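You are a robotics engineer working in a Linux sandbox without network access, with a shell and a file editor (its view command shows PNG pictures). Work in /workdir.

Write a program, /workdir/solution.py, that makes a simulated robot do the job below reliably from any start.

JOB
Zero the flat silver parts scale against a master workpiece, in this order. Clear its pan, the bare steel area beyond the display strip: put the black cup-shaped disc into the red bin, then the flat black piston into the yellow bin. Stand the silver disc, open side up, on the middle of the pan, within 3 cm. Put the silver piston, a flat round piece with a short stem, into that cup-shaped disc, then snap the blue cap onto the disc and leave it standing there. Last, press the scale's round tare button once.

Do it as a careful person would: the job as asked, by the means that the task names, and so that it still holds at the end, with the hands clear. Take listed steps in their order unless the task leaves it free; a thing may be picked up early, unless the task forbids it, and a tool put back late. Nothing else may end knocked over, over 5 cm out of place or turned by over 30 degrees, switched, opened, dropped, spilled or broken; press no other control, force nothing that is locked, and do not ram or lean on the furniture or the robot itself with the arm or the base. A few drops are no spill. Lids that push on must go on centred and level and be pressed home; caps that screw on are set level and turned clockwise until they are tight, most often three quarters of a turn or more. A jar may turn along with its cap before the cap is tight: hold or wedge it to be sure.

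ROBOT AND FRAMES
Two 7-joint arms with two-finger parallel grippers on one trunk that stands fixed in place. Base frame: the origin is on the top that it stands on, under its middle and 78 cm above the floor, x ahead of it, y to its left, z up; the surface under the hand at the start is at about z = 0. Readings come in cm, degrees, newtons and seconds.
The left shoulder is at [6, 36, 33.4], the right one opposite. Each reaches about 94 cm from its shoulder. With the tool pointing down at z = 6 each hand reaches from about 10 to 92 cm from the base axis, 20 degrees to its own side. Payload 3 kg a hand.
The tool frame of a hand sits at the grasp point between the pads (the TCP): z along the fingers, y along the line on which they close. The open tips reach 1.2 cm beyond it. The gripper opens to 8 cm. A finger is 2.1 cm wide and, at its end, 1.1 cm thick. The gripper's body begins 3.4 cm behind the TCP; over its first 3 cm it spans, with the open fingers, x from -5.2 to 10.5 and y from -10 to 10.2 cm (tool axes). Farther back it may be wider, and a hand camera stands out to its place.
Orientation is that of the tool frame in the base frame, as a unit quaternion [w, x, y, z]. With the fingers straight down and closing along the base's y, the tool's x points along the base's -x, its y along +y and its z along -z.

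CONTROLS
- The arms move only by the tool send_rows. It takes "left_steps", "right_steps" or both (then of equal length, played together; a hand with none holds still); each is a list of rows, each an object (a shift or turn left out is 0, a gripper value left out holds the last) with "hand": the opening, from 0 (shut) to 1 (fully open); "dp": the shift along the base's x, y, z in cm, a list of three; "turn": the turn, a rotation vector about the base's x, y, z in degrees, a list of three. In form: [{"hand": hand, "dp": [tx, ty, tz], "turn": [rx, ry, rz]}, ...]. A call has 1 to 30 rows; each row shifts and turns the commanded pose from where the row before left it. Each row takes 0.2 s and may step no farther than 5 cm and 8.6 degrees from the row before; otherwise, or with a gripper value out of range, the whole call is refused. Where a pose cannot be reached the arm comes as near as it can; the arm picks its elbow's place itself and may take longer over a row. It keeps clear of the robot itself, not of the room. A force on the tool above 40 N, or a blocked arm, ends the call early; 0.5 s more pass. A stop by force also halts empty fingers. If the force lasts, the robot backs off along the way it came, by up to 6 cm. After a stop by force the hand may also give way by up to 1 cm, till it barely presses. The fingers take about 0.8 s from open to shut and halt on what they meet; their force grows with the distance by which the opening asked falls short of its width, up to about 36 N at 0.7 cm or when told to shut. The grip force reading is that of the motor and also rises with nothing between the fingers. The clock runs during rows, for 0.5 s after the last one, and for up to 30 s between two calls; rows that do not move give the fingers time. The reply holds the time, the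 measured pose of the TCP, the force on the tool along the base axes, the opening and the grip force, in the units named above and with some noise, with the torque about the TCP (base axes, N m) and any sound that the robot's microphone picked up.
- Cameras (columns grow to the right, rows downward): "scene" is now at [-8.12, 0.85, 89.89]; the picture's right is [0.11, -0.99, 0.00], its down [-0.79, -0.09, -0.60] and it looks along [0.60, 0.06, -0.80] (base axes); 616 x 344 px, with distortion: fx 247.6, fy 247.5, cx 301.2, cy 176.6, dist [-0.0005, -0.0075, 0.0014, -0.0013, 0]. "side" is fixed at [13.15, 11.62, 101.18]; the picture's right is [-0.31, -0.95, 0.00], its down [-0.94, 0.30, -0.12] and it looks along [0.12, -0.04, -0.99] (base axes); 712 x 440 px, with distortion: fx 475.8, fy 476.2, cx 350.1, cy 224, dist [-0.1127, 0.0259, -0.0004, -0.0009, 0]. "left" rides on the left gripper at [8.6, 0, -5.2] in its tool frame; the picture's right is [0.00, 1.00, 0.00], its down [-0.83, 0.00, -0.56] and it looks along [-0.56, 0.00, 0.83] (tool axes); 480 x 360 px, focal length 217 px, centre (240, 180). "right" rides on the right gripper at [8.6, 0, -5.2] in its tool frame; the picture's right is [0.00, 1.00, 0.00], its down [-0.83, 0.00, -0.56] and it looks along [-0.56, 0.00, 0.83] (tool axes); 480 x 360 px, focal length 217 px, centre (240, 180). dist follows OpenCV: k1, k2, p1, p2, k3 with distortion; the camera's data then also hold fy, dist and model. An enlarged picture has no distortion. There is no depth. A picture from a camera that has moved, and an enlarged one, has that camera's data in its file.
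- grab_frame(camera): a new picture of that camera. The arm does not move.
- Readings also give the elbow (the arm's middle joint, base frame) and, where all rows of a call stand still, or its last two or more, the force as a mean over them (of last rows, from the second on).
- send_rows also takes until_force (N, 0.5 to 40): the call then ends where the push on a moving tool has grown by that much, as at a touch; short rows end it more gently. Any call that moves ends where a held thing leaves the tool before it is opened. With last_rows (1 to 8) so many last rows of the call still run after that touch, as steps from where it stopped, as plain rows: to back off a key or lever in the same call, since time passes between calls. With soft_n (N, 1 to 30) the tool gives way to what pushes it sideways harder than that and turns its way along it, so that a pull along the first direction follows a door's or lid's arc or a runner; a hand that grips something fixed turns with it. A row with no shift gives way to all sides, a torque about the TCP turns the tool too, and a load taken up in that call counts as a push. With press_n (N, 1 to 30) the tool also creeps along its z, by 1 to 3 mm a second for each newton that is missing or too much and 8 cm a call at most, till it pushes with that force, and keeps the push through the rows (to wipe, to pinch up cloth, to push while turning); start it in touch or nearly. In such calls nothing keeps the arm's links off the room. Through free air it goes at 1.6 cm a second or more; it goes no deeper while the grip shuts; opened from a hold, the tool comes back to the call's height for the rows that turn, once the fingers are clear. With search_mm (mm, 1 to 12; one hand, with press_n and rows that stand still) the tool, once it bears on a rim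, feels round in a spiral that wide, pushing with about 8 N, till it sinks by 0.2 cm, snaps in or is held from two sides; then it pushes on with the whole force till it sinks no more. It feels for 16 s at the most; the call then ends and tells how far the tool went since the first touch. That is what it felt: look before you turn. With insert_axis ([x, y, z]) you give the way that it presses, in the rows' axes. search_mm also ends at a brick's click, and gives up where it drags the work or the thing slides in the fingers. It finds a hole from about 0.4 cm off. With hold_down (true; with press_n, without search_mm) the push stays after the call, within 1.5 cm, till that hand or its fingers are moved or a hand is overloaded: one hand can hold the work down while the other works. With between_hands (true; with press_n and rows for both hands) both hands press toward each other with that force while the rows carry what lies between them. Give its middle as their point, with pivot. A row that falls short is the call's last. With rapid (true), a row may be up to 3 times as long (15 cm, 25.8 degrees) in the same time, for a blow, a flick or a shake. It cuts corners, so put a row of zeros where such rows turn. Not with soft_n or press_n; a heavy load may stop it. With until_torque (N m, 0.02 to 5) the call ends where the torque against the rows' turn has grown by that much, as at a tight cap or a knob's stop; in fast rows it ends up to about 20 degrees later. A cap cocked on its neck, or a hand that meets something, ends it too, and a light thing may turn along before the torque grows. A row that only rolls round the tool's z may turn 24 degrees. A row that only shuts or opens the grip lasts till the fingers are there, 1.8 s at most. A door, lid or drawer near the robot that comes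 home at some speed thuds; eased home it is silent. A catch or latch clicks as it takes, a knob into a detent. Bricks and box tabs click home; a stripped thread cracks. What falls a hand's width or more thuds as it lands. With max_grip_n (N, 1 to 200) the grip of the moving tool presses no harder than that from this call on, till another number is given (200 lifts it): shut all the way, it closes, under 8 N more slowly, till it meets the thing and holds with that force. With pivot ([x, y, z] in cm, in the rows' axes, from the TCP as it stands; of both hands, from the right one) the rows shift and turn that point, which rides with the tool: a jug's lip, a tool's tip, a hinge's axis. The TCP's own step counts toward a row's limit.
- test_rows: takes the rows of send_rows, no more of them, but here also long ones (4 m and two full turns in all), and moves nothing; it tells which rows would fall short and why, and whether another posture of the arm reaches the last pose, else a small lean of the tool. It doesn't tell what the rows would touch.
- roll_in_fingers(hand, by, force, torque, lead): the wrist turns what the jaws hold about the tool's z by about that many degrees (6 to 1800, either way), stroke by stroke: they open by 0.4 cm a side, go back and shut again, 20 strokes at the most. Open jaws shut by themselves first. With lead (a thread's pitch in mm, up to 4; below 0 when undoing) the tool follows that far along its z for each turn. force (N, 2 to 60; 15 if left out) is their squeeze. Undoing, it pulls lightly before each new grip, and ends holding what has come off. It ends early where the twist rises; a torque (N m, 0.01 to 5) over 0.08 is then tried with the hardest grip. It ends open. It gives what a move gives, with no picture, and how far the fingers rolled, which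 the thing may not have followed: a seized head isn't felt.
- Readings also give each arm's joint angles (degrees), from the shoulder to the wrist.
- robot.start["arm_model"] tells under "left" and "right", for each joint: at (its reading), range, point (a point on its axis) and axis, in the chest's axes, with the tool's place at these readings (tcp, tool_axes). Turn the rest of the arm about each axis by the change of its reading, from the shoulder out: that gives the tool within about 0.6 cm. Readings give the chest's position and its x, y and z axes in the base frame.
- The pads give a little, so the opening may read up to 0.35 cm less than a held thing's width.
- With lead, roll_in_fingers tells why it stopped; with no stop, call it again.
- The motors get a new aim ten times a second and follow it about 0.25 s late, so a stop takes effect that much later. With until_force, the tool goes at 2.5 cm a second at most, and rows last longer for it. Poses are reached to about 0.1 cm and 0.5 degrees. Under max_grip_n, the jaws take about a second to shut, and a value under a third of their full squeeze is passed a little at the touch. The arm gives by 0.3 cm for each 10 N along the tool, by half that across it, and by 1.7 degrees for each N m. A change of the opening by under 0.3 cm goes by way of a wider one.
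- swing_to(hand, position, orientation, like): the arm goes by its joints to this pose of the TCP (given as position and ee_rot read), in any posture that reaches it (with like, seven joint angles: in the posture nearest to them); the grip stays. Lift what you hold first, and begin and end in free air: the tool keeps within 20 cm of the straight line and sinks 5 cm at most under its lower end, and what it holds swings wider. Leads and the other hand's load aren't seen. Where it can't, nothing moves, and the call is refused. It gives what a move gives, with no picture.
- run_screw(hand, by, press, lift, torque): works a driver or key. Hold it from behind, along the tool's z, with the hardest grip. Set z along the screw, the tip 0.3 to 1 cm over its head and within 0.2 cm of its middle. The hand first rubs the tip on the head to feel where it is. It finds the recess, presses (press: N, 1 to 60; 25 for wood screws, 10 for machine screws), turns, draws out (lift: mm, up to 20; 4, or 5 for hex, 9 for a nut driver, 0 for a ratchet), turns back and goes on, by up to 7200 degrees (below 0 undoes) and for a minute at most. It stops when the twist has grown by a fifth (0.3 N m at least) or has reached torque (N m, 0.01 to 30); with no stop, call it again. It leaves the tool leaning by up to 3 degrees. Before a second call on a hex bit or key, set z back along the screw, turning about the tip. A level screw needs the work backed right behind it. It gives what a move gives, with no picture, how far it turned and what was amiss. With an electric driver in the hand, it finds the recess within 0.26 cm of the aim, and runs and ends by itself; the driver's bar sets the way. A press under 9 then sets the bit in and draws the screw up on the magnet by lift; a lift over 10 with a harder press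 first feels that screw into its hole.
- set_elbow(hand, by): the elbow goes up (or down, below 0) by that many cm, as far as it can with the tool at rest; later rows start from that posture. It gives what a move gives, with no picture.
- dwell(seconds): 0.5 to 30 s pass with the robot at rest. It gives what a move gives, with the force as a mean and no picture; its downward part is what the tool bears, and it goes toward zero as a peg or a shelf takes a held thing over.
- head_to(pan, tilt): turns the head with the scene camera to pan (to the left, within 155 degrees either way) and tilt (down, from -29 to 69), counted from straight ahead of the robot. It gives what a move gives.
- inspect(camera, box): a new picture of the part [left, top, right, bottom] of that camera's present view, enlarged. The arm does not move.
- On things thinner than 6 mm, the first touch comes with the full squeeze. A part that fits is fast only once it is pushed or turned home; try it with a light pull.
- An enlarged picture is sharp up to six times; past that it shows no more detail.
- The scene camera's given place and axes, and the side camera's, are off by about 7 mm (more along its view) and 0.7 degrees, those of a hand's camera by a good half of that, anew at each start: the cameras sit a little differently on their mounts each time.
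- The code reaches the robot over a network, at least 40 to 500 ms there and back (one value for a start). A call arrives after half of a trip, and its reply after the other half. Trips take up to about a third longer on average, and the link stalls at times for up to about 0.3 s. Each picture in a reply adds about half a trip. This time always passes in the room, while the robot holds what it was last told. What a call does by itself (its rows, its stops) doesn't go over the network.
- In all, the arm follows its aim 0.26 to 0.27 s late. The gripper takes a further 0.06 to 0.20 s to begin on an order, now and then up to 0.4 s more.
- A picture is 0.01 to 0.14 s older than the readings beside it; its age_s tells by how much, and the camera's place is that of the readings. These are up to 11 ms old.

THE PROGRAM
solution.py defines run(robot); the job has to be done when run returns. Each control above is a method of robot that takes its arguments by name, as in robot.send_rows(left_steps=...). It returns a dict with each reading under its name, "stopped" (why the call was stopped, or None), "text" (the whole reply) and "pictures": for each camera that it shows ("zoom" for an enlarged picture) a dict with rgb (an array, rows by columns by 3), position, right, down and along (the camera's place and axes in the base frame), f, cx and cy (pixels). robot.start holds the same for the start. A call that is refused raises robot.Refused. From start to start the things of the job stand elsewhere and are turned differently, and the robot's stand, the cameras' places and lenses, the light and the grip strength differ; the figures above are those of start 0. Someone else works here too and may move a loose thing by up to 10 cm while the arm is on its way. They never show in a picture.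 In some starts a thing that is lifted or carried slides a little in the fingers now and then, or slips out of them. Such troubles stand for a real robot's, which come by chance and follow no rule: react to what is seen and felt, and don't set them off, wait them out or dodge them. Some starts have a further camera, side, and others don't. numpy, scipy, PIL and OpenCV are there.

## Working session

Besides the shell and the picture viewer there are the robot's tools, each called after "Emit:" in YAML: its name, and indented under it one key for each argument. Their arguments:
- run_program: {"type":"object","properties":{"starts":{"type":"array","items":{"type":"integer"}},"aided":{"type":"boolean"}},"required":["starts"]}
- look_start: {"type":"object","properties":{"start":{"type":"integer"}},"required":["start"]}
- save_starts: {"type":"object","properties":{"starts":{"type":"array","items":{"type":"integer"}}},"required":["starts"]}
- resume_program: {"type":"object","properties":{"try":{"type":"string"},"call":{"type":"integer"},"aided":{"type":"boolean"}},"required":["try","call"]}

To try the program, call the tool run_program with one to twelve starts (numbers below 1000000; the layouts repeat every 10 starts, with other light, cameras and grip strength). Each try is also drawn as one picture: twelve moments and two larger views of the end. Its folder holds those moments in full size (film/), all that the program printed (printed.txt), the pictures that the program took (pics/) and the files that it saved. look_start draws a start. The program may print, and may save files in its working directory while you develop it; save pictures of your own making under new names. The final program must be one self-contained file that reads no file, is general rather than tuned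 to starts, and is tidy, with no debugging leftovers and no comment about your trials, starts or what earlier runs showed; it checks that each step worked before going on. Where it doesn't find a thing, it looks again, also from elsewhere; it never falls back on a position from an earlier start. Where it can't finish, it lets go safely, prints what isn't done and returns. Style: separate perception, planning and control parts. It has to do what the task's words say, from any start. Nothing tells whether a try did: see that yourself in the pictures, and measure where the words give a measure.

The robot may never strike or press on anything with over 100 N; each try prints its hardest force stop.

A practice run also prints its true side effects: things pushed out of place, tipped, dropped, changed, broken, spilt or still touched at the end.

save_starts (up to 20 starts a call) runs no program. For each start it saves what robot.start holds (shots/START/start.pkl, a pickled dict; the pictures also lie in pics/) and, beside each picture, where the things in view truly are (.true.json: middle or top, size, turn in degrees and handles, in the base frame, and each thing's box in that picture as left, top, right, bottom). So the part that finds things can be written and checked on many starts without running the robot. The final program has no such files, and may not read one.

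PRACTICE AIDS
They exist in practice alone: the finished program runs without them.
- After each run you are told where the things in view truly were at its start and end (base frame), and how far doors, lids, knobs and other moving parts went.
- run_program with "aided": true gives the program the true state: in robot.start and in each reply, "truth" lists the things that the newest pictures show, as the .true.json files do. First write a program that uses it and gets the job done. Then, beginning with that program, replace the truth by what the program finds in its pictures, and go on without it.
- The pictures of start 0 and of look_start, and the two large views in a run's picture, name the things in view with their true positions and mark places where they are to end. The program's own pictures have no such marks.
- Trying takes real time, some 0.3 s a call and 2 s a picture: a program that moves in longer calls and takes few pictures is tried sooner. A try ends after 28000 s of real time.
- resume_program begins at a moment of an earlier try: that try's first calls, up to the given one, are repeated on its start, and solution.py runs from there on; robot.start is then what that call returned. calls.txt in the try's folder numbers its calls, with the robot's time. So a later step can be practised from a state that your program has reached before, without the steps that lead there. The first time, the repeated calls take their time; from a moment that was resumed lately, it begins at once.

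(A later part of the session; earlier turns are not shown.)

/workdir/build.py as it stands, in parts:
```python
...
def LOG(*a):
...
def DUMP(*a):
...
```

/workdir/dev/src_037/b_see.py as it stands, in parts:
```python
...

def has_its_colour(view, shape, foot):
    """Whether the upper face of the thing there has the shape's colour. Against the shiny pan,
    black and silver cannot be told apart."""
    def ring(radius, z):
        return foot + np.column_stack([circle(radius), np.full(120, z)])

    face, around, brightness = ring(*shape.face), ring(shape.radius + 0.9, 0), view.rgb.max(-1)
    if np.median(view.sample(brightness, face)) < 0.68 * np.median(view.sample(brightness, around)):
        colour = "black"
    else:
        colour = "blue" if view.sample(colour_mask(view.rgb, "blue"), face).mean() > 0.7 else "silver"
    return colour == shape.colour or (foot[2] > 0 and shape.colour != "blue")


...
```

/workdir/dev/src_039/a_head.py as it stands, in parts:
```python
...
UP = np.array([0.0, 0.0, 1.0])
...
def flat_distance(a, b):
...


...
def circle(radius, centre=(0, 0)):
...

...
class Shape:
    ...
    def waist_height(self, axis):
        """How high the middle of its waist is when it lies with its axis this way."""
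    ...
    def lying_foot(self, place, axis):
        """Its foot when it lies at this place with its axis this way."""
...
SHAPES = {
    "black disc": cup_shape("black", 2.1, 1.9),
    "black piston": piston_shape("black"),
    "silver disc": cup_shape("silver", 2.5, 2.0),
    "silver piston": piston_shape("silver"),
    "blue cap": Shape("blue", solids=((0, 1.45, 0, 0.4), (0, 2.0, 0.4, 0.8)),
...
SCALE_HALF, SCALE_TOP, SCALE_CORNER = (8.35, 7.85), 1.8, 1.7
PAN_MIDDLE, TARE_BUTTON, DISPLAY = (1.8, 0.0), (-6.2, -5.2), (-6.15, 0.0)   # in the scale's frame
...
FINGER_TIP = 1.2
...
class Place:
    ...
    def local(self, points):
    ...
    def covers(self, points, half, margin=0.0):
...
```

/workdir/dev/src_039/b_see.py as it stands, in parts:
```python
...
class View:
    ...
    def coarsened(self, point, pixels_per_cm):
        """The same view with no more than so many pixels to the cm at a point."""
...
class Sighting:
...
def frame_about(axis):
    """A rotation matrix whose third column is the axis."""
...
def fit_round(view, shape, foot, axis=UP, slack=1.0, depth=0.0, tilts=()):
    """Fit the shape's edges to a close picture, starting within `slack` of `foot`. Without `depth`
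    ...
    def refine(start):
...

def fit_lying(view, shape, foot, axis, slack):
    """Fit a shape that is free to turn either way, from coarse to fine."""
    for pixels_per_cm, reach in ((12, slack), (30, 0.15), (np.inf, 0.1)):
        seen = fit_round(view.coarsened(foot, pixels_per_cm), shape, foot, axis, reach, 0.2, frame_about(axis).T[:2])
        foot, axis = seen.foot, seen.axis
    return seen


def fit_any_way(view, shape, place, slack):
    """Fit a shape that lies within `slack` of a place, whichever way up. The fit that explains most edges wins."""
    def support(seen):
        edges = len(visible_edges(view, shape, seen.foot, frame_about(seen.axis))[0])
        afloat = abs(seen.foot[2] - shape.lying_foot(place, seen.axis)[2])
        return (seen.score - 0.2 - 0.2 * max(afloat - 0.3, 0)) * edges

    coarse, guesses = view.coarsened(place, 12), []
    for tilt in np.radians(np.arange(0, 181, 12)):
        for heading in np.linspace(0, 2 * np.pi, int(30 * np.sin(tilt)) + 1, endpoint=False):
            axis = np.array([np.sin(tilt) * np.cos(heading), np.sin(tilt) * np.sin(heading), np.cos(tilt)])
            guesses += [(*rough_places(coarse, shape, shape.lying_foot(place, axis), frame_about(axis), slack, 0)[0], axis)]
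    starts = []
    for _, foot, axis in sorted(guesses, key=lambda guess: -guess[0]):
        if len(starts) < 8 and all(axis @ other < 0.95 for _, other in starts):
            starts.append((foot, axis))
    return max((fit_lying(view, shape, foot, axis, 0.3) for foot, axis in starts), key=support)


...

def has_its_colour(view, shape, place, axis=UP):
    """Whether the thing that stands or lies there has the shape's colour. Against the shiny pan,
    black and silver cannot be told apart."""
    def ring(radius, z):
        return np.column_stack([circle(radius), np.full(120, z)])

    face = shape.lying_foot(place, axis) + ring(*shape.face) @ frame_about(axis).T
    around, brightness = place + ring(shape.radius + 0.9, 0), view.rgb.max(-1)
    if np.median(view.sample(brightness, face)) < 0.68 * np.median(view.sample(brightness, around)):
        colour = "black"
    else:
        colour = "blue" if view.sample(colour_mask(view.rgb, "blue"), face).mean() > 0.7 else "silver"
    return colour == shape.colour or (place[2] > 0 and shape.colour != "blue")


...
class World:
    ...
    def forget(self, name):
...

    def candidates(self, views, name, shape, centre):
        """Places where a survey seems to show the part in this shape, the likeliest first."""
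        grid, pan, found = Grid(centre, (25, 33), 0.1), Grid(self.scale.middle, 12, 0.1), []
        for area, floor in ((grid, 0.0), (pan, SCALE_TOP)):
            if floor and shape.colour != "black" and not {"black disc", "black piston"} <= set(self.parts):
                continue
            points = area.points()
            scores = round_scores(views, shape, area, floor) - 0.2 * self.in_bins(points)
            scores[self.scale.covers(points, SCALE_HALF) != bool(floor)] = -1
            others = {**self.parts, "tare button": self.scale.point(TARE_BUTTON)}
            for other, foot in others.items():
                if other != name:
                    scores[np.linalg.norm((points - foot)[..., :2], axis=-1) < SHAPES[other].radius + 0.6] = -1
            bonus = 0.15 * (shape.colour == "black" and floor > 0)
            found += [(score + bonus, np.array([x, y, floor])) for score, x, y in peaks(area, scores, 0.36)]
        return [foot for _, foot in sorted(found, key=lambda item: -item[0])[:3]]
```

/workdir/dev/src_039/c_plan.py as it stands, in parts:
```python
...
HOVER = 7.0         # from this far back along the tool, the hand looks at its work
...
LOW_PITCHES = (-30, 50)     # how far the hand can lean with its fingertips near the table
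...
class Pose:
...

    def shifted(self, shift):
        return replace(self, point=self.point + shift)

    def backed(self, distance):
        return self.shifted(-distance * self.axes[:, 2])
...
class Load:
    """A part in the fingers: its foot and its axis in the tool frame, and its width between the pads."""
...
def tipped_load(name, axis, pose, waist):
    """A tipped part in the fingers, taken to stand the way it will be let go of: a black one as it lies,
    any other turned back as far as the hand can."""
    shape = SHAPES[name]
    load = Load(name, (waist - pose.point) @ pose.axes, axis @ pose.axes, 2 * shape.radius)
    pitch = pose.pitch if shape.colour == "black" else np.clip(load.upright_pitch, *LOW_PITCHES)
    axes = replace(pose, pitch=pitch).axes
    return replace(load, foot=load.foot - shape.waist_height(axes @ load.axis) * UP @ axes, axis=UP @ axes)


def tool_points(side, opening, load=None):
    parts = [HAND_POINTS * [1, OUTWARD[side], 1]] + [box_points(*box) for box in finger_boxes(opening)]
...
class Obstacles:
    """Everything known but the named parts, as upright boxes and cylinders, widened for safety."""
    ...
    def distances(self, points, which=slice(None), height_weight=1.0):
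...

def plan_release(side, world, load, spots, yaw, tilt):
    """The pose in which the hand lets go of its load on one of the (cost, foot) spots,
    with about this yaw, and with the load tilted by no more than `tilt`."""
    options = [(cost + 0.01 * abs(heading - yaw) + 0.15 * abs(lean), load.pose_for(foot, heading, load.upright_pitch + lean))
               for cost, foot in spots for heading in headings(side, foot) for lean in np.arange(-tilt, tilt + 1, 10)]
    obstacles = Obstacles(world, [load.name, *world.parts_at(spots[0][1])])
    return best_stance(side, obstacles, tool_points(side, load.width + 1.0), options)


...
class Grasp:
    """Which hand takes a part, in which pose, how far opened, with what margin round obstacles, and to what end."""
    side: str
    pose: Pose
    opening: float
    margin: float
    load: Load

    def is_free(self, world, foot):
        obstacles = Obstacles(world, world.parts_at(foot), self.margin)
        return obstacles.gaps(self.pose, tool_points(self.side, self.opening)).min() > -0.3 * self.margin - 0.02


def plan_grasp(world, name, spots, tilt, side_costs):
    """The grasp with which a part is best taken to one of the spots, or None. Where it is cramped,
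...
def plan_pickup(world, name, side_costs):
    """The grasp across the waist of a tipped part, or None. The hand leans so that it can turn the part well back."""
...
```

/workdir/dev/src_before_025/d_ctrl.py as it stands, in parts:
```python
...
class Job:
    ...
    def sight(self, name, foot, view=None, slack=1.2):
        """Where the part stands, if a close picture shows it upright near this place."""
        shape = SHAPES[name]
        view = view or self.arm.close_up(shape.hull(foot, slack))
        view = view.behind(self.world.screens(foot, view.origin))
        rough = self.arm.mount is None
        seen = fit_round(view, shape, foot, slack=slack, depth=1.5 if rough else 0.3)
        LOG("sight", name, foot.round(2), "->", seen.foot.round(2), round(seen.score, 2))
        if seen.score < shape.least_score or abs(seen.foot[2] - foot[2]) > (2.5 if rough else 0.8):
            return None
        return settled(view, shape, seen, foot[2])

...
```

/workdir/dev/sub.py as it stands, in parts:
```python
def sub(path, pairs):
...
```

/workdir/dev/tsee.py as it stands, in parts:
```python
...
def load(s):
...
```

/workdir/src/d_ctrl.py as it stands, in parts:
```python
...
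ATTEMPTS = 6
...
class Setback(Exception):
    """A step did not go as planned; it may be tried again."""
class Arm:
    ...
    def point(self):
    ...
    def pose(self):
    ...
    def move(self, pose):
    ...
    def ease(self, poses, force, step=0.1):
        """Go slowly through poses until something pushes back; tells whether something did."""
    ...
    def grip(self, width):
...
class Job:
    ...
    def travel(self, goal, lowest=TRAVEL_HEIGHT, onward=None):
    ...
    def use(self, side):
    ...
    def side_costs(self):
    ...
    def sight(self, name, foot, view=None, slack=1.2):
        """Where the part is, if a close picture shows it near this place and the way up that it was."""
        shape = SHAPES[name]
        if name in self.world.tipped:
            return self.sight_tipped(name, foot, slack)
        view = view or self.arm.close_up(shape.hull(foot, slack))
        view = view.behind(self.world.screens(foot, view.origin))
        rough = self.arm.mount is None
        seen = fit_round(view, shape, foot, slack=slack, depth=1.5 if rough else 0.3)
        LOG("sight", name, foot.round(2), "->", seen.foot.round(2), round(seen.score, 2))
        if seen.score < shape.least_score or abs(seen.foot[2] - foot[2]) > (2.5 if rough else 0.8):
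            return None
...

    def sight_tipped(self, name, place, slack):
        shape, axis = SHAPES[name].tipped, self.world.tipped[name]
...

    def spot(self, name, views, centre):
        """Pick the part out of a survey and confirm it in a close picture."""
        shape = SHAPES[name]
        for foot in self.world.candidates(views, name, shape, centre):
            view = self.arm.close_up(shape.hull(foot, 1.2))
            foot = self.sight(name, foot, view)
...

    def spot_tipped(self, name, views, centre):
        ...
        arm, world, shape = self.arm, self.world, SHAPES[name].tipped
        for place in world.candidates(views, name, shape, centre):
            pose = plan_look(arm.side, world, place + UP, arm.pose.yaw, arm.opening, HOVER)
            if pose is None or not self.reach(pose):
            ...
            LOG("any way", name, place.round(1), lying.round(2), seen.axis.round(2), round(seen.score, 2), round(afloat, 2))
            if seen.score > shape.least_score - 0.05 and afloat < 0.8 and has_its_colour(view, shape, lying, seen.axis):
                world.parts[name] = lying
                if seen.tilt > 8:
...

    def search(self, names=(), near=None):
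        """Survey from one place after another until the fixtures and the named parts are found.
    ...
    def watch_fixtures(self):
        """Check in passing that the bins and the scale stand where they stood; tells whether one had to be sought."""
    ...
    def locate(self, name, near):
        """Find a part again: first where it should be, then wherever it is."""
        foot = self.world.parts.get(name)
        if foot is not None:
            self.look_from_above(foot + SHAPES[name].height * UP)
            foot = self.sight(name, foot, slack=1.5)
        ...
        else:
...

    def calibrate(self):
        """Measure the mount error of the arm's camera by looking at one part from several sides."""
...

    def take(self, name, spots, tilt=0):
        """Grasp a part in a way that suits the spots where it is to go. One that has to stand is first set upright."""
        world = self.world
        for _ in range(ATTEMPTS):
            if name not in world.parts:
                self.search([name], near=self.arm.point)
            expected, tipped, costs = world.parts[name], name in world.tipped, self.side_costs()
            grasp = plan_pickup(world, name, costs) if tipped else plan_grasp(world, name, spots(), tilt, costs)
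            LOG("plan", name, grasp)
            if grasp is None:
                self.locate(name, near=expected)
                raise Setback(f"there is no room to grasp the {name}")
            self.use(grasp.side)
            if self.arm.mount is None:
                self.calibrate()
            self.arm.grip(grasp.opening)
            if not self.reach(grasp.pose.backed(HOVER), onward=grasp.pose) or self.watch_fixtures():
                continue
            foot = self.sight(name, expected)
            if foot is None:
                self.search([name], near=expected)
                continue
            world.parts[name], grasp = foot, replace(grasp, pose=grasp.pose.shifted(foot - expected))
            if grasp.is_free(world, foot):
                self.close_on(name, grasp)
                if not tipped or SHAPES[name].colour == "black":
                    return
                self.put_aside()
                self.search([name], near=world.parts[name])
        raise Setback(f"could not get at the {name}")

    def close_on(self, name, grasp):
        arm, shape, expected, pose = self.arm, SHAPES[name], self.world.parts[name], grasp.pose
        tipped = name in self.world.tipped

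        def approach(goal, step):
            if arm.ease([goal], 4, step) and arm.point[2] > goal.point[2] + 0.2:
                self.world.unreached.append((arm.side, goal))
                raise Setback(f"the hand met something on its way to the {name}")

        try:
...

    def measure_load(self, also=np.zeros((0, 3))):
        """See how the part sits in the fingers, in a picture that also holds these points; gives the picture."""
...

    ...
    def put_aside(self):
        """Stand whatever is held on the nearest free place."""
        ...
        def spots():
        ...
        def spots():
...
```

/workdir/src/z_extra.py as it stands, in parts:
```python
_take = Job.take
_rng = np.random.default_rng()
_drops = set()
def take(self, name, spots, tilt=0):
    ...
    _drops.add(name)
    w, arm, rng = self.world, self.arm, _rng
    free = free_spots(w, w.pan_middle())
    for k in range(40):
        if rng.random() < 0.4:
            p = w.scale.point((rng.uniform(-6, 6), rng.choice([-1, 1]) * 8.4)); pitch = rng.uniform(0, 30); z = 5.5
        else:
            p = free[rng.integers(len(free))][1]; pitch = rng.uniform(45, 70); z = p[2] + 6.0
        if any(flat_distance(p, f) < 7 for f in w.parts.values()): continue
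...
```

```bash
cd /workdir; cat > /tmp/e6.py <<'E'
exec(open('/workdir/dev/sub.py').read())
sub('/workdir/src/b_see.py',[
('''def has_its_colour(view, shape, place, axis=UP):
    """Whether the thing that stands or lies there has the shape's colour. Against the shiny pan,
    black and silver cannot be told apart."""
    def ring(radius, z):
        return np.column_stack([circle(radius), np.full(120, z)])

    face = shape.lying_foot(place, axis) + ring(*shape.face) @ frame_about(axis).T
    around, brightness = place + ring(shape.radius + 0.9, 0), view.rgb.max(-1)
''','''def has_its_colour(view, shape, foot):
    """Whether the upper face of the thing there has the shape's colour. Against the shiny pan,
    black and silver cannot be told apart."""
    def ring(radius, z):
        return foot + np.column_stack([circle(radius), np.full(120, z)])

    face, around, brightness = ring(*shape.face), ring(shape.radius + 0.9, 0), view.rgb.max(-1)
'''),
('''(place[2] > 0 and shape.colour != "blue")''','''(foot[2] > 0 and shape.colour != "blue")'''),
('''def fit_lying(view, shape, foot, axis, slack):
    """Fit a shape that is free to turn either way, from coarse to fine."""
    for pixels_per_cm, reach in ((12, slack), (30, 0.15), (np.inf, 0.1)):
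        seen = fit_round(view.coarsened(foot, pixels_per_cm), shape, foot, axis, reach, 0.2, frame_about(axis).T[:2])
        foot, axis = seen.foot, seen.axis
    return seen


''',''),
('''    def support(seen):
''','''    def refine(foot, axis):
        for pixels_per_cm, reach in ((12, 0.3), (30, 0.15), (np.inf, 0.1)):
            seen = fit_round(view.coarsened(foot, pixels_per_cm), shape, foot, axis, reach, 0.2, frame_about(axis).T[:2])
            foot, axis = seen.foot, seen.axis
        return seen

    def support(seen):
'''),
('''    return max((fit_lying(view, shape, foot, axis, 0.3) for foot, axis in starts), key=support)''',
 '''    return max(itertools.starmap(refine, starts), key=support)'''),
('''    def candidates(self, views, name, shape, centre):
        """Places where a survey seems to show the part in this shape, the likeliest first."""''',
'''    def candidates(self, views, name, shape, centre):
        """Places where a survey seems to show the part in this shape, the likeliest first."""'''),
('''        return [foot for _, foot in sorted(found, key=lambda item: -item[0])[:3]]''','''        return [foot for _, foot in sorted(found, key=lambda item: -item[0])]'''),
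])
sub('/workdir/src/c_plan.py',[
('''    load = Load(name, (waist - pose.point) @ pose.axes, axis @ pose.axes, 2 * shape.radius)
    pitch = pose.pitch if shape.colour == "black" else np.clip(load.upright_pitch, *LOW_PITCHES)
    axes = replace(pose, pitch=pitch).axes
    return replace(load, foot=load.foot - shape.waist_height(axes @ load.axis) * UP @ axes, axis=UP @ axes)
''','''    load = Load(name, (waist - pose.point) @ pose.axes, axis @ pose.axes, 2 * shape.radius)
    pitch = pose.pitch if shape.colour == "black" else np.clip(load.upright_pitch, *LOW_PITCHES)
    axes = replace(pose, pitch=pitch).axes
    x, y, z = axes @ load.foot
    lowest = min(z - shape.waist_height(axes @ load.axis), -FINGER_TIP - 0.7)
    return replace(load, foot=[x, y, lowest] @ axes, axis=UP @ axes)
'''),
('''def plan_release(''','''def is_open_ground(world, place):
    """Whether nothing known stands on or over a place, nor is it on the scale's display strip."""
    on_strip = world.scale.covers(place, SCALE_HALF) and world.scale.local(place)[0] < DISPLAY[0] + 2
    crowded = any(flat_distance(place, foot) < SHAPES[name].radius + 0.9 for name, foot in world.parts.items())
    return not on_strip and not crowded and Obstacles(world).distances(place + np.outer([5.6, 9, 13], UP)).min() > 0


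def plan_release('''),
])
s=open('/workdir/src/d_ctrl.py').read()
a=s.index('    def sight_tipped'); b=s.index('    def spot(')
s=s[:a]+s[b:]
a=s.index('    def take(self'); b=s.index('    def measure_load')
s=s[:a]+'''    def take(self, name, spots, tilt=0):
        """Grasp a part in a way that suits the spots where it is to go. One that has to stand is first set upright."""
        world = self.world
        for _ in range(ATTEMPTS):
            if name not in world.parts:
                self.search([name], near=self.arm.point)
            if name in world.tipped:
                self.pick_up_tipped(name)
                if SHAPES[name].colour == "black":
                    return
                self.put_aside()
                self.search([name], near=world.parts[name])
                continue
            expected, grasp = world.parts[name], plan_grasp(world, name, spots(), tilt, self.side_costs())
            LOG("plan", name, grasp and (grasp.side, grasp.pose, grasp.opening))
            if grasp is None:
                self.locate(name, near=expected)
                raise Setback(f"there is no room to grasp the {name}")
            self.use(grasp.side)
            if self.arm.mount is None:
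                self.calibrate()
            self.arm.grip(grasp.opening)
            if not self.reach(grasp.pose.backed(HOVER), onward=grasp.pose) or self.watch_fixtures():
                continue
            foot = self.sight(name, expected)
            if foot is None:
                self.search([name], near=expected)
                continue
            world.parts[name], grasp = foot, grasp.shifted(foot - expected)
            if grasp.is_free(world, foot):
                self.pick_up(name, grasp)
                return
        raise Setback(f"could not get at the {name}")

    def pick_up(self, name, grasp):
        """From above a standing part: go down, take a last look, and shut the fingers on it."""
        arm, shape, expected = self.arm, SHAPES[name], self.world.parts[name]
        self.approach(grasp, shape.height + FINGER_TIP + 0.6 - shape.grip_height, step=0.5)
        foot = self.sight(name, expected, slack=0.5)
        if foot is None:
            self.back_off(grasp, f"the {name} was no longer under the fingers")
        self.close_on(grasp.shifted(foot - expected))
        arm.load = replace(grasp.load, foot=(foot - arm.point) @ arm.axes * [1, 0, 1], axis=UP @ arm.axes)
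        self.world.forget(name)

    def pick_up_tipped(self, name):
        grasp = plan_pickup(self.world, name, self.side_costs())
        LOG("plan tipped", name, grasp and (grasp.side, grasp.pose, round(grasp.load.upright_pitch)))
        self.world.forget(name)
        if grasp is None:
            raise Setback(f"there is no room to pick up the tipped {name}")
        self.use(grasp.side)
        self.arm.grip(grasp.opening)
        self.travel(grasp.pose.backed(HOVER), onward=grasp.pose)
        self.close_on(grasp)
        self.arm.load = grasp.load

    def approach(self, grasp, short, step):
        goal = grasp.pose.backed(short)
        if self.arm.ease([goal], 4, step) and self.arm.point[2] > goal.point[2] + 0.2:
            self.world.unreached.append((grasp.side, goal))
            self.back_off(grasp, f"the hand met something on its way to the {grasp.load.name}")

    def close_on(self, grasp):
        self.approach(grasp, 0, step=0.25)
        self.arm.grip(0)
        LOG("gripped", grasp.load.name, self.arm.opening, (self.arm.point - grasp.pose.point).round(2))
        if abs(self.arm.opening - grasp.load.width + 0.1) > 0.35:
            self.arm.grip(grasp.opening)
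            self.back_off(grasp, f"the fingers did not get hold of the {grasp.load.name}")

    def back_off(self, grasp, reason):
        self.arm.move(grasp.pose.backed(HOVER))
        raise Setback(reason)

'''+s[b:]
open('/workdir/src/d_ctrl.py','w').write(s)
sub('/workdir/src/c_plan.py',[
('''    def is_free(self, world, foot):''','''    def shifted(self, shift):
        return replace(self, pose=self.pose.shifted(shift))

    def is_free(self, world, foot):'''),
(''', and to what end."""''',''', and how it will hold it."""'''),
])
sub('/workdir/src/d_ctrl.py',[
('''        """Where the part is, if a close picture shows it near this place and the way up that it was."""
        shape = SHAPES[name]
        if name in self.world.tipped:
            return self.sight_tipped(name, foot, slack)
''','''        """Where the part stands, if a close picture shows it upright near this place."""
        shape = SHAPES[name]
'''),
('''self.world.candidates(views, name, shape, centre):
            view = self.arm''','''self.world.candidates(views, name, shape, centre)[:3]:
            view = self.arm'''),
('''        for place in world.candidates(views, name, shape, centre):
''','''        for place in [place for place in world.candidates(views, name, shape, centre) if is_open_ground(world, place)][:3]:
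'''),
('''            if seen.score > shape.least_score - 0.05 and afloat < 0.8 and has_its_colour(view, shape, lying, seen.axis):
''','''            DUMP("any", name, view.picture, view.mount, view.hidden, place, seen.foot, seen.axis, seen.score)  # LOG
            if seen.score > 0.42 and afloat < 0.8 and is_open_ground(world, lying):
'''),
('''        foot = self.world.parts.get(name)
        if foot is not None:
''','''        foot = None if name in self.world.tipped else self.world.parts.get(name)
        if foot is not None:
'''),
])
E
python /tmp/e6.py; sed -i 's/_rng = np.random.default_rng()/_rng = None/; s/    w, arm, rng = self.world, self.arm, _rng/    w, arm = self.world, self.arm; rng = np.random.default_rng(int(w.scale.x * 7 + len(_drops) + 1000 * abs(arm.robot.start["pictures"]["scene"]["position"][0])))/' dev/z_tip.py
sed -i 's/if rng.random() < 0.4:/if rng.random() < 0.45:/; s/pitch = rng.uniform(45, 70); z = p\[2\] + 6.0/pitch = rng.uniform(55, 75) if "cap" not in name else 25; z = p[2] + 6.0/' dev/z_tip.py
cp dev/z_tip.py src/z_extra.py; python build.py extra; python -c "import solution"; python dev/tplan.py 0 2>&1 | cut -c1-100
```

```text
0 6 black disc | r(31,7,3.8 y60 p5)>(40,31,4.3 y30 p5) top 11.2 | r(36,13,3.8 y60 p0)>(50,-14,2.3 y3
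```

Emit:
run_program:
  starts: [10,15,17,19]
  aided: true

```text
start 10: the program ran to its end; ended at 957 s after 684 calls; force stops 0; side effects: disc silver tipped; picture: runs/040_start10/film.png
truly, at the start (base frame, cm): disc middle [30.8, 6.7, 2.9], turned -151.0 degrees; rejects bin middle [39.5, 31.0, 2.5], turned -84.0 degrees; piston middle [36.3, 13.3, 2.6], turned -117.0 degrees; pistons bin middle [49.5, -13.6, 2.5], turned 88.0 degrees; disc middle [25.3, 22.3, 1.3], turned 169.0 degrees; parts scale pan top [33.3, 10.2, 1.8], turned -90.0 degrees; piston middle [48.0, 10.4, 0.8], turned -123.0 degrees; parts scale tare button middle [25.3, 5.0, 1.9], slid to -0.0 (shut 0.0, open 0.2); pallet plate middle [59.5, 9.8, 13.0], turned 0.0 degrees; disc middle [56.4, 16.1, 16.1], turned 0.0 degrees; emergency stop middle [49.0, 44.9, 8.1], slid to 0.0 (shut 0.0, open 0.8); conveyor stop button middle [43.2, 44.9, 6.0], slid to -0.0 (shut 0.0, open 0.4); conveyor start button middle [43.2, 48.8, 6.0], slid to -0.0 (shut 0.0, open 0.4); cap middle [42.0, -1.8, 0.4], turned 0.0 degrees; belt speed dial middle [44.1, 53.5, 6.4], turned to 0.0 degrees (shut -45.0, open 45.0); destination switch middle [44.3, 60.3, 6.4], turned to -45.0 degrees (shut -45.0, open 45.0)
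truly, at the end (base frame, cm): disc middle [39.9, 31.6, 1.4], turned 127.0 degrees; rejects bin middle [39.5, 31.1, 2.5], turned -84.0 degrees; piston middle [49.4, -13.6, 1.1], turned 165.0 degrees; pistons bin middle [49.6, -13.6, 2.5], turned 88.0 degrees; disc middle [18.5, 23.3, 2.0], turned -2.0 degrees; parts scale pan top [33.3, 10.2, 1.8], turned -90.0 degrees; piston middle [48.0, 10.4, 0.8], turned -123.0 degrees; parts scale tare button middle [25.3, 5.0, 1.9], slid to -0.0 (shut 0.0, open 0.2); pallet gate middle [47.1, 70.0, 13.5], slid to 0.0 (shut 0.0, open 2.4); belt speed dial middle [44.1, 53.5, 6.4], turned to 0.0 degrees (shut -45.0, open 45.0); destination switch middle [44.3, 60.3, 6.4], turned to -45.0 degrees (shut -45.0, open 45.0); conveyor start button middle [43.2, 48.8, 6.0], slid to -0.0 (shut 0.0, open 0.4); main switch middle [49.6, 60.3, 6.4], turned to 90.0 degrees (shut 0.0, open 90.0); emergency stop middle [49.0, 44.9, 8.1], slid to 0.0 (shut 0.0, open 0.8); conveyor stop button middle [43.2, 44.9, 6.0], slid to -0.0 (shut 0.0, open 0.4); disc tray middle [26.5, 60.0, 0.8], turned 0.0 degrees
truly, parts that move: parts scale tare button slides from 0 (shut) to 2 (open) mm: -0 at the start, -0 to -0 on the way, -0 at the end; emergency stop slides from 0 (shut) to 8 (open) mm: 0 at the start, 0 to 0 on the way, 0 at the end; conveyor stop button slides from 0 (shut) to 4 (open) mm: -0 at the start, -0 to -0 on the way, -0 at the end; conveyor start button slides from 0 (shut) to 4 (open) mm: -0 at the start, -0 to -0 on the way, -0 at the end; belt speed dial turns from -45 (shut) to 45 (open) degrees: 0 at the start, 0 to 0 on the way, 0 at the end; destination switch turns from -45 (shut) to 45 (open) degrees: -45 at the start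, -45 to -45 on the way, -45 at the end; pallet gate slides from 0 (shut) to 24 (open) mm: 0 at the start, 0 to 0 on the way, 0 at the end; main switch turns from 0 (shut) to 90 (open) degrees: 90 at the start, 90 to 90 on the way, 90 at the end
DROP black disc [([31.1, 0.3, 1.9], 30)]
Setback: dropped.
DROP black piston [([25.3, 0.5, 0.8], 0)]
Setback: dropped.
DROP silver disc [([22.6, 24.4, 2.0], 90)]
Setback: dropped.
Setback: the fingers did not get hold of the silver disc.
Setback: the fingers did not get hold of the silver disc.
Setback: the right hand did not get to its place.
Setback: could not get at the silver disc.
Setback: the right hand did not get to its place.
Not done: stand the silver disc on the pan; put the silver piston into the disc; snap the blue cap on; press the tare button.

start 15: the program ran to its end; ended at 162 s after 208 calls; force stops 0; side effects: none; picture: runs/040_start15/film.png
truly, at the start (base frame, cm): disc middle [31.8, -8.2, 2.9], turned 38.0 degrees; rejects bin middle [29.0, 24.2, 2.5], turned -152.0 degrees; piston middle [26.2, 0.4, 2.6], turned -75.0 degrees; pistons bin middle [37.3, -34.8, 2.5], turned -7.0 degrees; disc middle [13.9, 10.1, 1.3], turned 53.0 degrees; parts scale pan top [28.3, -2.8, 1.8], turned -90.0 degrees; piston middle [39.3, 8.5, 0.8], turned 19.0 degrees; parts scale tare button middle [20.3, -8.0, 1.9], slid to -0.0 (shut 0.0, open 0.2); disc middle [51.4, 11.1, 16.1], turned 0.0 degrees; pallet plate middle [54.5, 4.8, 13.0], turned 0.0 degrees; cap middle [37.0, -14.9, 0.4], turned 0.0 degrees; emergency stop middle [44.0, 39.9, 8.1], slid to 0.0 (shut 0.0, open 0.8); conveyor stop button middle [38.2, 39.9, 6.0], slid to -0.0 (shut 0.0, open 0.4); conveyor start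 button middle [38.2, 43.8, 6.0], slid to -0.0 (shut 0.0, open 0.4); parts scale middle [26.5, -2.8, 0.9], turned -90.0 degrees; belt speed dial middle [39.1, 48.5, 6.4], turned to 0.0 degrees (shut -45.0, open 45.0)
truly, at the end (base frame, cm): disc middle [31.8, -8.2, 2.9], turned 38.0 degrees; rejects bin middle [29.0, 24.2, 2.5], turned -152.0 degrees; piston middle [26.2, 0.4, 2.6], turned -75.0 degrees; pistons bin middle [37.3, -34.8, 2.5], turned -7.0 degrees; disc middle [7.1, 12.6, 1.3], turned 57.0 degrees; parts scale pan top [28.3, -2.8, 1.8], turned -90.0 degrees; piston middle [39.3, 8.5, 0.8], turned 19.0 degrees; parts scale tare button middle [20.3, -8.0, 1.9], slid to -0.0 (shut 0.0, open 0.2); pallet gate middle [42.1, 65.0, 13.5], slid to 0.0 (shut 0.0, open 2.4); destination switch middle [39.3, 55.3, 6.4], turned to -45.0 degrees (shut -45.0, open 45.0); belt speed dial middle [39.1, 48.5, 6.4], turned to 0.0 degrees (shut -45.0, open 45.0); main switch middle [44.6, 55.3, 6.4], turned to 90.0 degrees (shut 0.0, open 90.0); conveyor start button middle [38.2, 43.8, 6.0], slid to -0.0 (shut 0.0, open 0.4); emergency stop middle [44.0, 39.9, 8.1], slid to 0.0 (shut 0.0, open 0.8); conveyor stop button middle [38.2, 39.9, 6.0], slid to -0.0 (shut 0.0, open 0.4); disc tray middle [21.5, 55.0, 0.8], turned 0.0 degrees
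truly, parts that move: parts scale tare button slides from 0 (shut) to 2 (open) mm: -0 at the start, -0 to -0 on the way, -0 at the end; emergency stop slides from 0 (shut) to 8 (open) mm: 0 at the start, 0 to 0 on the way, 0 at the end; conveyor stop button slides from 0 (shut) to 4 (open) mm: -0 at the start, -0 to -0 on the way, -0 at the end; conveyor start button slides from 0 (shut) to 4 (open) mm: -0 at the start, -0 to -0 on the way, -0 at the end; belt speed dial turns from -45 (shut) to 45 (open) degrees: 0 at the start, 0 to 0 on the way, 0 at the end; pallet gate slides from 0 (shut) to 24 (open) mm: 0 at the start, 0 to 0 on the way, 0 at the end; destination switch turns from -45 (shut) to 45 (open) degrees: -45 at the start, -45 to -45 on the way, -45 at the end; main switch turns from 0 (shut) to 90 (open) degrees: 90 at the start, 90 to 90 on the way, 90 at the end
Setback: the silver disc was not where it had been seen.
Setback: the right hand did not get to its place.
Setback: the right hand did not get to its place.
Setback: the right hand did not get to its place.
Setback: the right hand did not get to its place.
Setback: the right hand did not get to its place.
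Not done: put the black disc into the red bin; put the black piston into the yellow bin; stand the silver disc on the pan; put the silver piston into the disc; snap the blue cap on; press the tare button.

start 17: the program ran to its end; ended at 787 s after 457 calls; force stops 1, the hardest at 40 N; side effects: none; picture: runs/040_start17/film.png
truly, at the start (base frame, cm): disc middle [40.8, 1.3, 2.9], turned -11.0 degrees; rejects bin middle [38.3, 28.0, 2.5], turned 21.0 degrees; piston middle [37.0, 6.8, 2.6], turned -168.0 degrees; pistons bin middle [47.9, -24.4, 2.5], turned 166.0 degrees; disc middle [34.9, 14.4, 1.3], turned 76.0 degrees; parts scale pan top [36.7, 1.1, 1.8], turned -90.0 degrees; piston middle [47.3, 9.6, 0.8], turned 2.0 degrees; parts scale tare button middle [28.7, -4.1, 1.9], slid to -0.0 (shut 0.0, open 0.2); pallet plate middle [59.5, 4.8, 13.0], turned 0.0 degrees; disc middle [56.4, 11.1, 16.1], turned 0.0 degrees; emergency stop middle [49.0, 39.9, 8.1], slid to 0.0 (shut 0.0, open 0.8); conveyor stop button middle [43.2, 39.9, 6.0], slid to -0.0 (shut 0.0, open 0.4); conveyor start button middle [43.2, 43.8, 6.0], slid to -0.0 (shut 0.0, open 0.4); cap middle [45.4, -11.0, 0.4], turned 0.0 degrees; belt speed dial middle [44.1, 48.5, 6.4], turned to 0.0 degrees (shut -45.0, open 45.0); main switch middle [49.6, 55.3, 6.4], turned to 90.0 degrees (shut 0.0, open 90.0)
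truly, at the end (base frame, cm): disc middle [38.1, 28.2, 1.4], turned 53.0 degrees; rejects bin middle [38.2, 28.0, 2.5], turned 21.0 degrees; piston middle [48.6, -23.7, 1.1], turned -90.0 degrees; pistons bin middle [47.9, -24.4, 2.5], turned 166.0 degrees; disc middle [36.9, 0.9, 3.1], turned 92.0 degrees; parts scale pan top [36.7, 1.1, 1.8], turned -90.0 degrees; piston middle [36.9, 1.0, 3.1], turned 17.0 degrees; parts scale tare button middle [28.7, -4.1, 1.9], slid to -0.0 (shut 0.0, open 0.2); pallet gate middle [47.1, 65.0, 13.5], slid to 0.0 (shut 0.0, open 2.4); press lever middle [43.5, 90.5, 32.0], turned to -0.0 degrees (shut 0.0, open 90.0); destination switch middle [44.3, 55.3, 6.4], turned to -45.0 degrees (shut -45.0, open 45.0); belt speed dial middle [44.1, 48.5, 6.4], turned to 0.0 degrees (shut -45.0, open 45.0); main switch middle [49.6, 55.3, 6.4], turned to 90.0 degrees (shut 0.0, open 90.0); conveyor start button middle [43.2, 43.8, 6.0], slid to -0.0 (shut 0.0, open 0.4); emergency stop middle [49.0, 39.9, 8.1], slid to 0.0 (shut 0.0, open 0.8); conveyor stop button middle [43.2, 39.9, 6.0], slid to -0.0 (shut 0.0, open 0.4)
truly, parts that move: parts scale tare button slides from 0 (shut) to 2 (open) mm: -0 at the start, -0 to -0 on the way, -0 at the end; emergency stop slides from 0 (shut) to 8 (open) mm: 0 at the start, 0 to 0 on the way, 0 at the end; conveyor stop button slides from 0 (shut) to 4 (open) mm: -0 at the start, -0 to -0 on the way, -0 at the end; conveyor start button slides from 0 (shut) to 4 (open) mm: -0 at the start, -0 to -0 on the way, -0 at the end; belt speed dial turns from -45 (shut) to 45 (open) degrees: 0 at the start, 0 to 0 on the way, 0 at the end; main switch turns from 0 (shut) to 90 (open) degrees: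 90 at the start, 90 to 90 on the way, 90 at the end; pallet gate slides from 0 (shut) to 24 (open) mm: 0 at the start, 0 to 0 on the way, 0 at the end; destination switch turns from -45 (shut) to 45 (open) degrees: -45 at the start, -45 to -45 on the way, -45 at the end
DROP black disc [([37.8, -12.3, 1.1], 180)]
Setback: dropped.
DROP black piston [([38.5, -10.8, 0.8], 137)]
Setback: dropped.
Setback: the silver disc slipped out of the fingers.
DROP silver piston [([39.4, 11.3, 0.8], 137)]
Setback: dropped.
DROP blue cap [([40.6, -9.9, 0.4], 0)]
Setback: dropped.
Done.

start 19: the program ran to its end; ended at 1090 s after 781 calls; force stops 0; side effects: none; picture: runs/040_start19/film.png
truly, at the start (base frame, cm): disc middle [30.7, -10.6, 2.9], turned 72.0 degrees; rejects bin middle [32.4, 23.5, 2.5], turned 101.0 degrees; piston middle [29.7, -3.0, 2.6], turned 47.0 degrees; pistons bin middle [37.8, -38.9, 2.5], turned -180.0 degrees; disc middle [29.2, 9.7, 1.3], turned -141.0 degrees; parts scale pan top [28.3, -7.9, 1.8], turned -90.0 degrees; piston middle [44.6, 0.3, 0.8], turned -21.0 degrees; parts scale tare button middle [20.3, -13.1, 1.9], slid to -0.0 (shut 0.0, open 0.2); disc middle [51.4, 6.1, 16.1], turned 0.0 degrees; pallet plate middle [54.5, -0.2, 13.0], turned 0.0 degrees; cap middle [37.0, -19.9, 0.4], turned 0.0 degrees; emergency stop middle [44.0, 34.9, 8.1], slid to 0.0 (shut 0.0, open 0.8); parts scale middle [26.5, -7.9, 0.9], turned -90.0 degrees; conveyor stop button middle [38.2, 34.9, 6.0], slid to -0.0 (shut 0.0, open 0.4)
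truly, at the end (base frame, cm): disc middle [32.5, 23.6, 1.4], turned 28.0 degrees; rejects bin middle [32.4, 23.5, 2.5], turned 101.0 degrees; piston middle [40.0, -39.0, 1.1], turned 34.0 degrees; pistons bin middle [37.8, -38.9, 2.5], turned -179.0 degrees; disc middle [28.2, -7.8, 3.1], turned -47.0 degrees; parts scale pan top [28.3, -7.9, 1.8], turned -90.0 degrees; piston middle [29.0, 6.4, 0.8], turned 160.0 degrees; parts scale tare button middle [20.3, -13.1, 1.9], slid to -0.0 (shut 0.0, open 0.2); pallet gate middle [42.1, 60.0, 13.5], slid to 0.0 (shut 0.0, open 2.4); press lever middle [38.5, 85.5, 32.0], turned to -0.0 degrees (shut 0.0, open 90.0); destination switch middle [39.3, 50.3, 6.4], turned to -45.0 degrees (shut -45.0, open 45.0); main switch middle [44.6, 50.3, 6.4], turned to 90.0 degrees (shut 0.0, open 90.0); belt speed dial middle [39.1, 43.5, 6.4], turned to 0.0 degrees (shut -45.0, open 45.0); press ram middle [35.0, 90.0, 19.5], slid to 0.0 (shut 0.0, open 6.6); conveyor start button middle [38.2, 38.8, 6.0], slid to -0.0 (shut 0.0, open 0.4); emergency stop middle [44.0, 34.9, 8.1], slid to 0.0 (shut 0.0, open 0.8)
truly, parts that move: parts scale tare button slides from 0 (shut) to 2 (open) mm: -0 at the start, -0 to -0 on the way, -0 at the end; emergency stop slides from 0 (shut) to 8 (open) mm: 0 at the start, 0 to 0 on the way, 0 at the end; conveyor stop button slides from 0 (shut) to 4 (open) mm: -0 at the start, -0 to -0 on the way, -0 at the end; pallet gate slides from 0 (shut) to 24 (open) mm: 0 at the start, 0 to 0 on the way, 0 at the end; press lever turns from 0 (shut) to 90 (open) degrees: -0 at the start, -0 to -0 on the way, -0 at the end; destination switch turns from -45 (shut) to 45 (open) degrees: -45 at the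 start, -45 to -45 on the way, -45 at the end; main switch turns from 0 (shut) to 90 (open) degrees: 90 at the start, 90 to 90 on the way, 90 at the end; belt speed dial turns from -45 (shut) to 45 (open) degrees: 0 at the start, 0 to 0 on the way, 0 at the end
DROP black disc [([23.3, 4.2, 1.1], 0)]
Setback: dropped.
DROP black piston [([26.7, 7.1, 0.8], 0)]
Setback: dropped.
DROP silver disc [([27.1, 2.7, 2.0], 90)]
Setback: dropped.
DROP silver piston [([26.0, 2.9, 0.8], 180)]
Setback: dropped.
Setback: could not get at the silver piston.
Setback: could not get at the silver piston.
Setback: could not get at the silver piston.
Setback: could not get at the silver piston.
Setback: could not get at the silver piston.
Not done: put the silver piston into the disc; snap the blue cap on; press the tare button.
```

```bash
cd /workdir; grep -v "^follow\|^scale\|^sight [bs]" runs/040_start15/log.txt | cut -c1-330 | grep -v "^J" | awk '!s[substr($0,1,60)]++' | head -30; echo; grep "^J" runs/040_start15/log.txt | uniq | tail -32 | cut -c3- | tr '\n' ';'
```

```text
pallet (25.8,2.8,0) 0.25
survey (31, 0, 28) (26.6,-2.0,0) None {'red': (29.3,25.1,209), 'yellow': (37.3,-33.8,353)} {'blue cap': [37.1, -14.0, 0.0], 'black disc': [31.9, -7.4, 1.8], 'black piston': [26.4, 1.2, 1.8], 'silver disc': [14.1, 10.9, 0.0], 'silver piston': [39.5, 9.3, 0.0]}
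pallet (54.8,5.5,0) 0.61
survey (53, 4, 36) (26.6,-2.0,0) (54.8,5.5,0) {'red': (29.3,25.1,209), 'yellow': (37.3,-33.8,353)} {'blue cap': [37.1, -14.0, 0.0], 'black disc': [31.9, -7.4, 1.8], 'black piston': [26.4, 1.2, 1.8], 'silver disc': [14.1, 10.9, 0.0], 'silver piston': [39.5, 9.3, 0.0]}
plan black disc ('right', Pose(point=array([31.94453127, -7.36119842,  3.7       ]), yaw=(50.0), pitch=(0.0)), 5.8)
survey ((14.11088592255727), (10.91986597052726), 24) (26.6,-2.0,0) (54.8,5.5,0) {'red': (29.3,25.1,209), 'yellow': (37.3,-33.8,353)} {'blue cap': [37.1, -14.0, 0.0], 'black disc': [31.9, -7.4, 1.8], 'black piston': [26.4, 1.2, 1.8], 'silver piston': [39.5, 9.3, 0.0], 'silver disc': [7.3, 13.4, 0.0]}
SETBACK the silver disc was not where it had been seen [14.06 10.76 24.09] 65.9
TEST right Pose(point=array([ 7.31872222, 13.4258856 , 19.5       ]), yaw=(110.0), pitch=(0.0)) right hand would fall short: row 7, 8, 9, 10, 11, 12, 13, 14, 15, 16, 17, 18, 19, 20, 21, 22, 23, 24 (row 7: the arm would meet the other arm; short by 0.4 cm and 5.0 degrees; another posture of the arm reaches the last pose)
TEST right Pose(point=array([ 7.31872222, 13.4258856 ,  7.5       ]), yaw=(30.0), pitch=(0.0)) right hand would fall short: row 4 (row 4: the arm would meet the robot's body; short by 1.0 cm and 3.0 degrees; another posture of the arm reaches the last pose)
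no way Pose(point=array([ 8.37, 16.05, 12.5 ]), yaw=(49.8375487205152), pitch=(-0.1118535513160168)) Pose(point=array([ 7.31872222, 13.4258856 ,  7.5       ]), yaw=(30.0), pitch=0)
SETBACK the right hand did not get to its place [ 8.37 16.05 12.5 ] 82.6
TEST right Pose(point=array([ 9.21365667, 17.22183389, 11.5       ]), yaw=(110.0), pitch=(0.0)) right hand would fall short: row 10, 11, 12, 13 (row 10: the arm would meet the other arm; short by 0.4 cm and 4.0 degrees; no clear posture reaches the last pose from here; it does with the tool turned by [5.0, -14.0, 0.0] degrees ab
no way Pose(point=array([ 7.45, 13.27,  7.51]), yaw=(50.09851504619377), pitch=(0.23808682280661536)) Pose(point=array([ 9.21365667, 17.22183389, 11.5       ]), yaw=(110.0), pitch=0)
SETBACK the right hand did not get to its place [ 7.45 13.27  7.51] 99.1
no way Pose(point=array([ 7.2 , 13.53,  7.48]), yaw=(50.05233071926847), pitch=(0.07277550115544928)) Pose(point=array([ 9.21365667, 17.22183389, 11.5       ]), yaw=(90.0), pitch=0)
SETBACK the right hand did not get to its place [ 7.2  13.53  7.48] 114.8
no way Pose(point=array([ 7.3 , 13.39,  7.33]), yaw=(49.757152498522885), pitch=(-0.0020205057225890785)) Pose(point=array([ 9.21365667, 17.22183389, 11.5       ]), yaw=(130.0), pitch=0)
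SETBACK the right hand did not get to its place [ 7.3  13.39  7.33] 131.4
no way Pose(point=array([ 7.34, 13.49,  7.53]), yaw=(49.97186890183664), pitch=(0.12968999073070817)) Pose(point=array([ 9.21365667, 17.22183389, 11.5       ]), yaw=(70.0), pitch=0)
SETBACK the right hand did not get to its place [ 7.34 13.49  7.53] 147.5

left [9, -8, 5, 123, 1, 65, 13] [55.4, 23.8, 36.5];left [-13, -41, -18, 141, -12, 78, -4] [33.9, 56.8, 42.0];right [2, -14, 48, 135, 23, 67, 36] [31.0, 0.2, 28.2];right [2, 25, 44, 87, -6, 85, 46] [53.2, 3.8, 35.7];right [14, 0, 66, 141, 0, 39, -20] [13.9, 10.8, 19.5];right [36, 18, 41, 136, -22, 32, 75] [15.6, 13.4, 12.5];right [39, 22, 36, 140, -32, 25, 83] [14.1, 11.0, 7.6];right [21, 28, 55, 133, -40, 37, 5] [16.5, 14.3, 11.6];right [11, 36, 69, 136, -53, 44, -60] [11.9, 12.7, 12.3];right [13, 38, 61, 137, -60, 39, -59] [14.1, 11.0, 7.8];right [24, 30, 50, 138, -48, 31, 14] [14.1, 10.9, 7.4];right [-25, 11, 102, 136, 3, 51, 66] [14.1, 10.8, 23.6];right [-29, 13, 106, 137, 3, 50, 75] [14.1, 10.8, 24.1];right [5, 26, 82, 135, -37, 48, 3] [8.9, 13.7, 19.4];right [6, 26, 82, 135, -37, 47, 4] [7.6, 13.8, 19.3];right [32, 26, 53, 132, -36, 38, 62] [8.4, 16.0, 12.5];right [5, 26, 84, 136, -36, 47, 4] [7.2, 13.4, 19.6];right [33, 26, 53, 131, -35, 38, 60] [8.4, 16.0, 12.6];right [33, 32, 50, 135, -49, 33, 72] [7.4, 13.3, 7.5];right [33, 32, 50, 135, -49, 33, 72] [7.5, 13.3, 7.5];right [5, 32, 84, 135, -43, 50, 9] [7.3, 13.5, 19.4];right [28, 29, 58, 131, -40, 40, 65] [8.4, 15.9, 12.6];right [32, 33, 52, 134, -50, 34, 73] [7.2, 13.5, 7.5];right [4, 34, 85, 135, -45, 51, 10] [7.3, 13.4, 19.4];right [32, 27, 54, 131, -36, 38, 62] [8.5, 16.2, 12.6];right [33, 33, 50, 135, -49, 33, 73] [7.3, 13.4, 7.3];right [33, 32, 50, 135, -49, 33, 73] [7.3, 13.4, 7.3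];right [4, 32, 85, 135, -43, 51, 9] [7.2, 13.4, 19.5];right [28, 30, 58, 131, -40, 40, 65] [8.4, 16.1, 12.5];right [32, 33, 51, 134, -50, 34, 73] [7.3, 13.5, 7.5];right [-65, 31, 110, 143, -37, 54, 46] [38.1, -5.5, 24.3];right [-140, 71, 133, 137, -45, 102, 30] [33.9, -57.1, 42.1];
```

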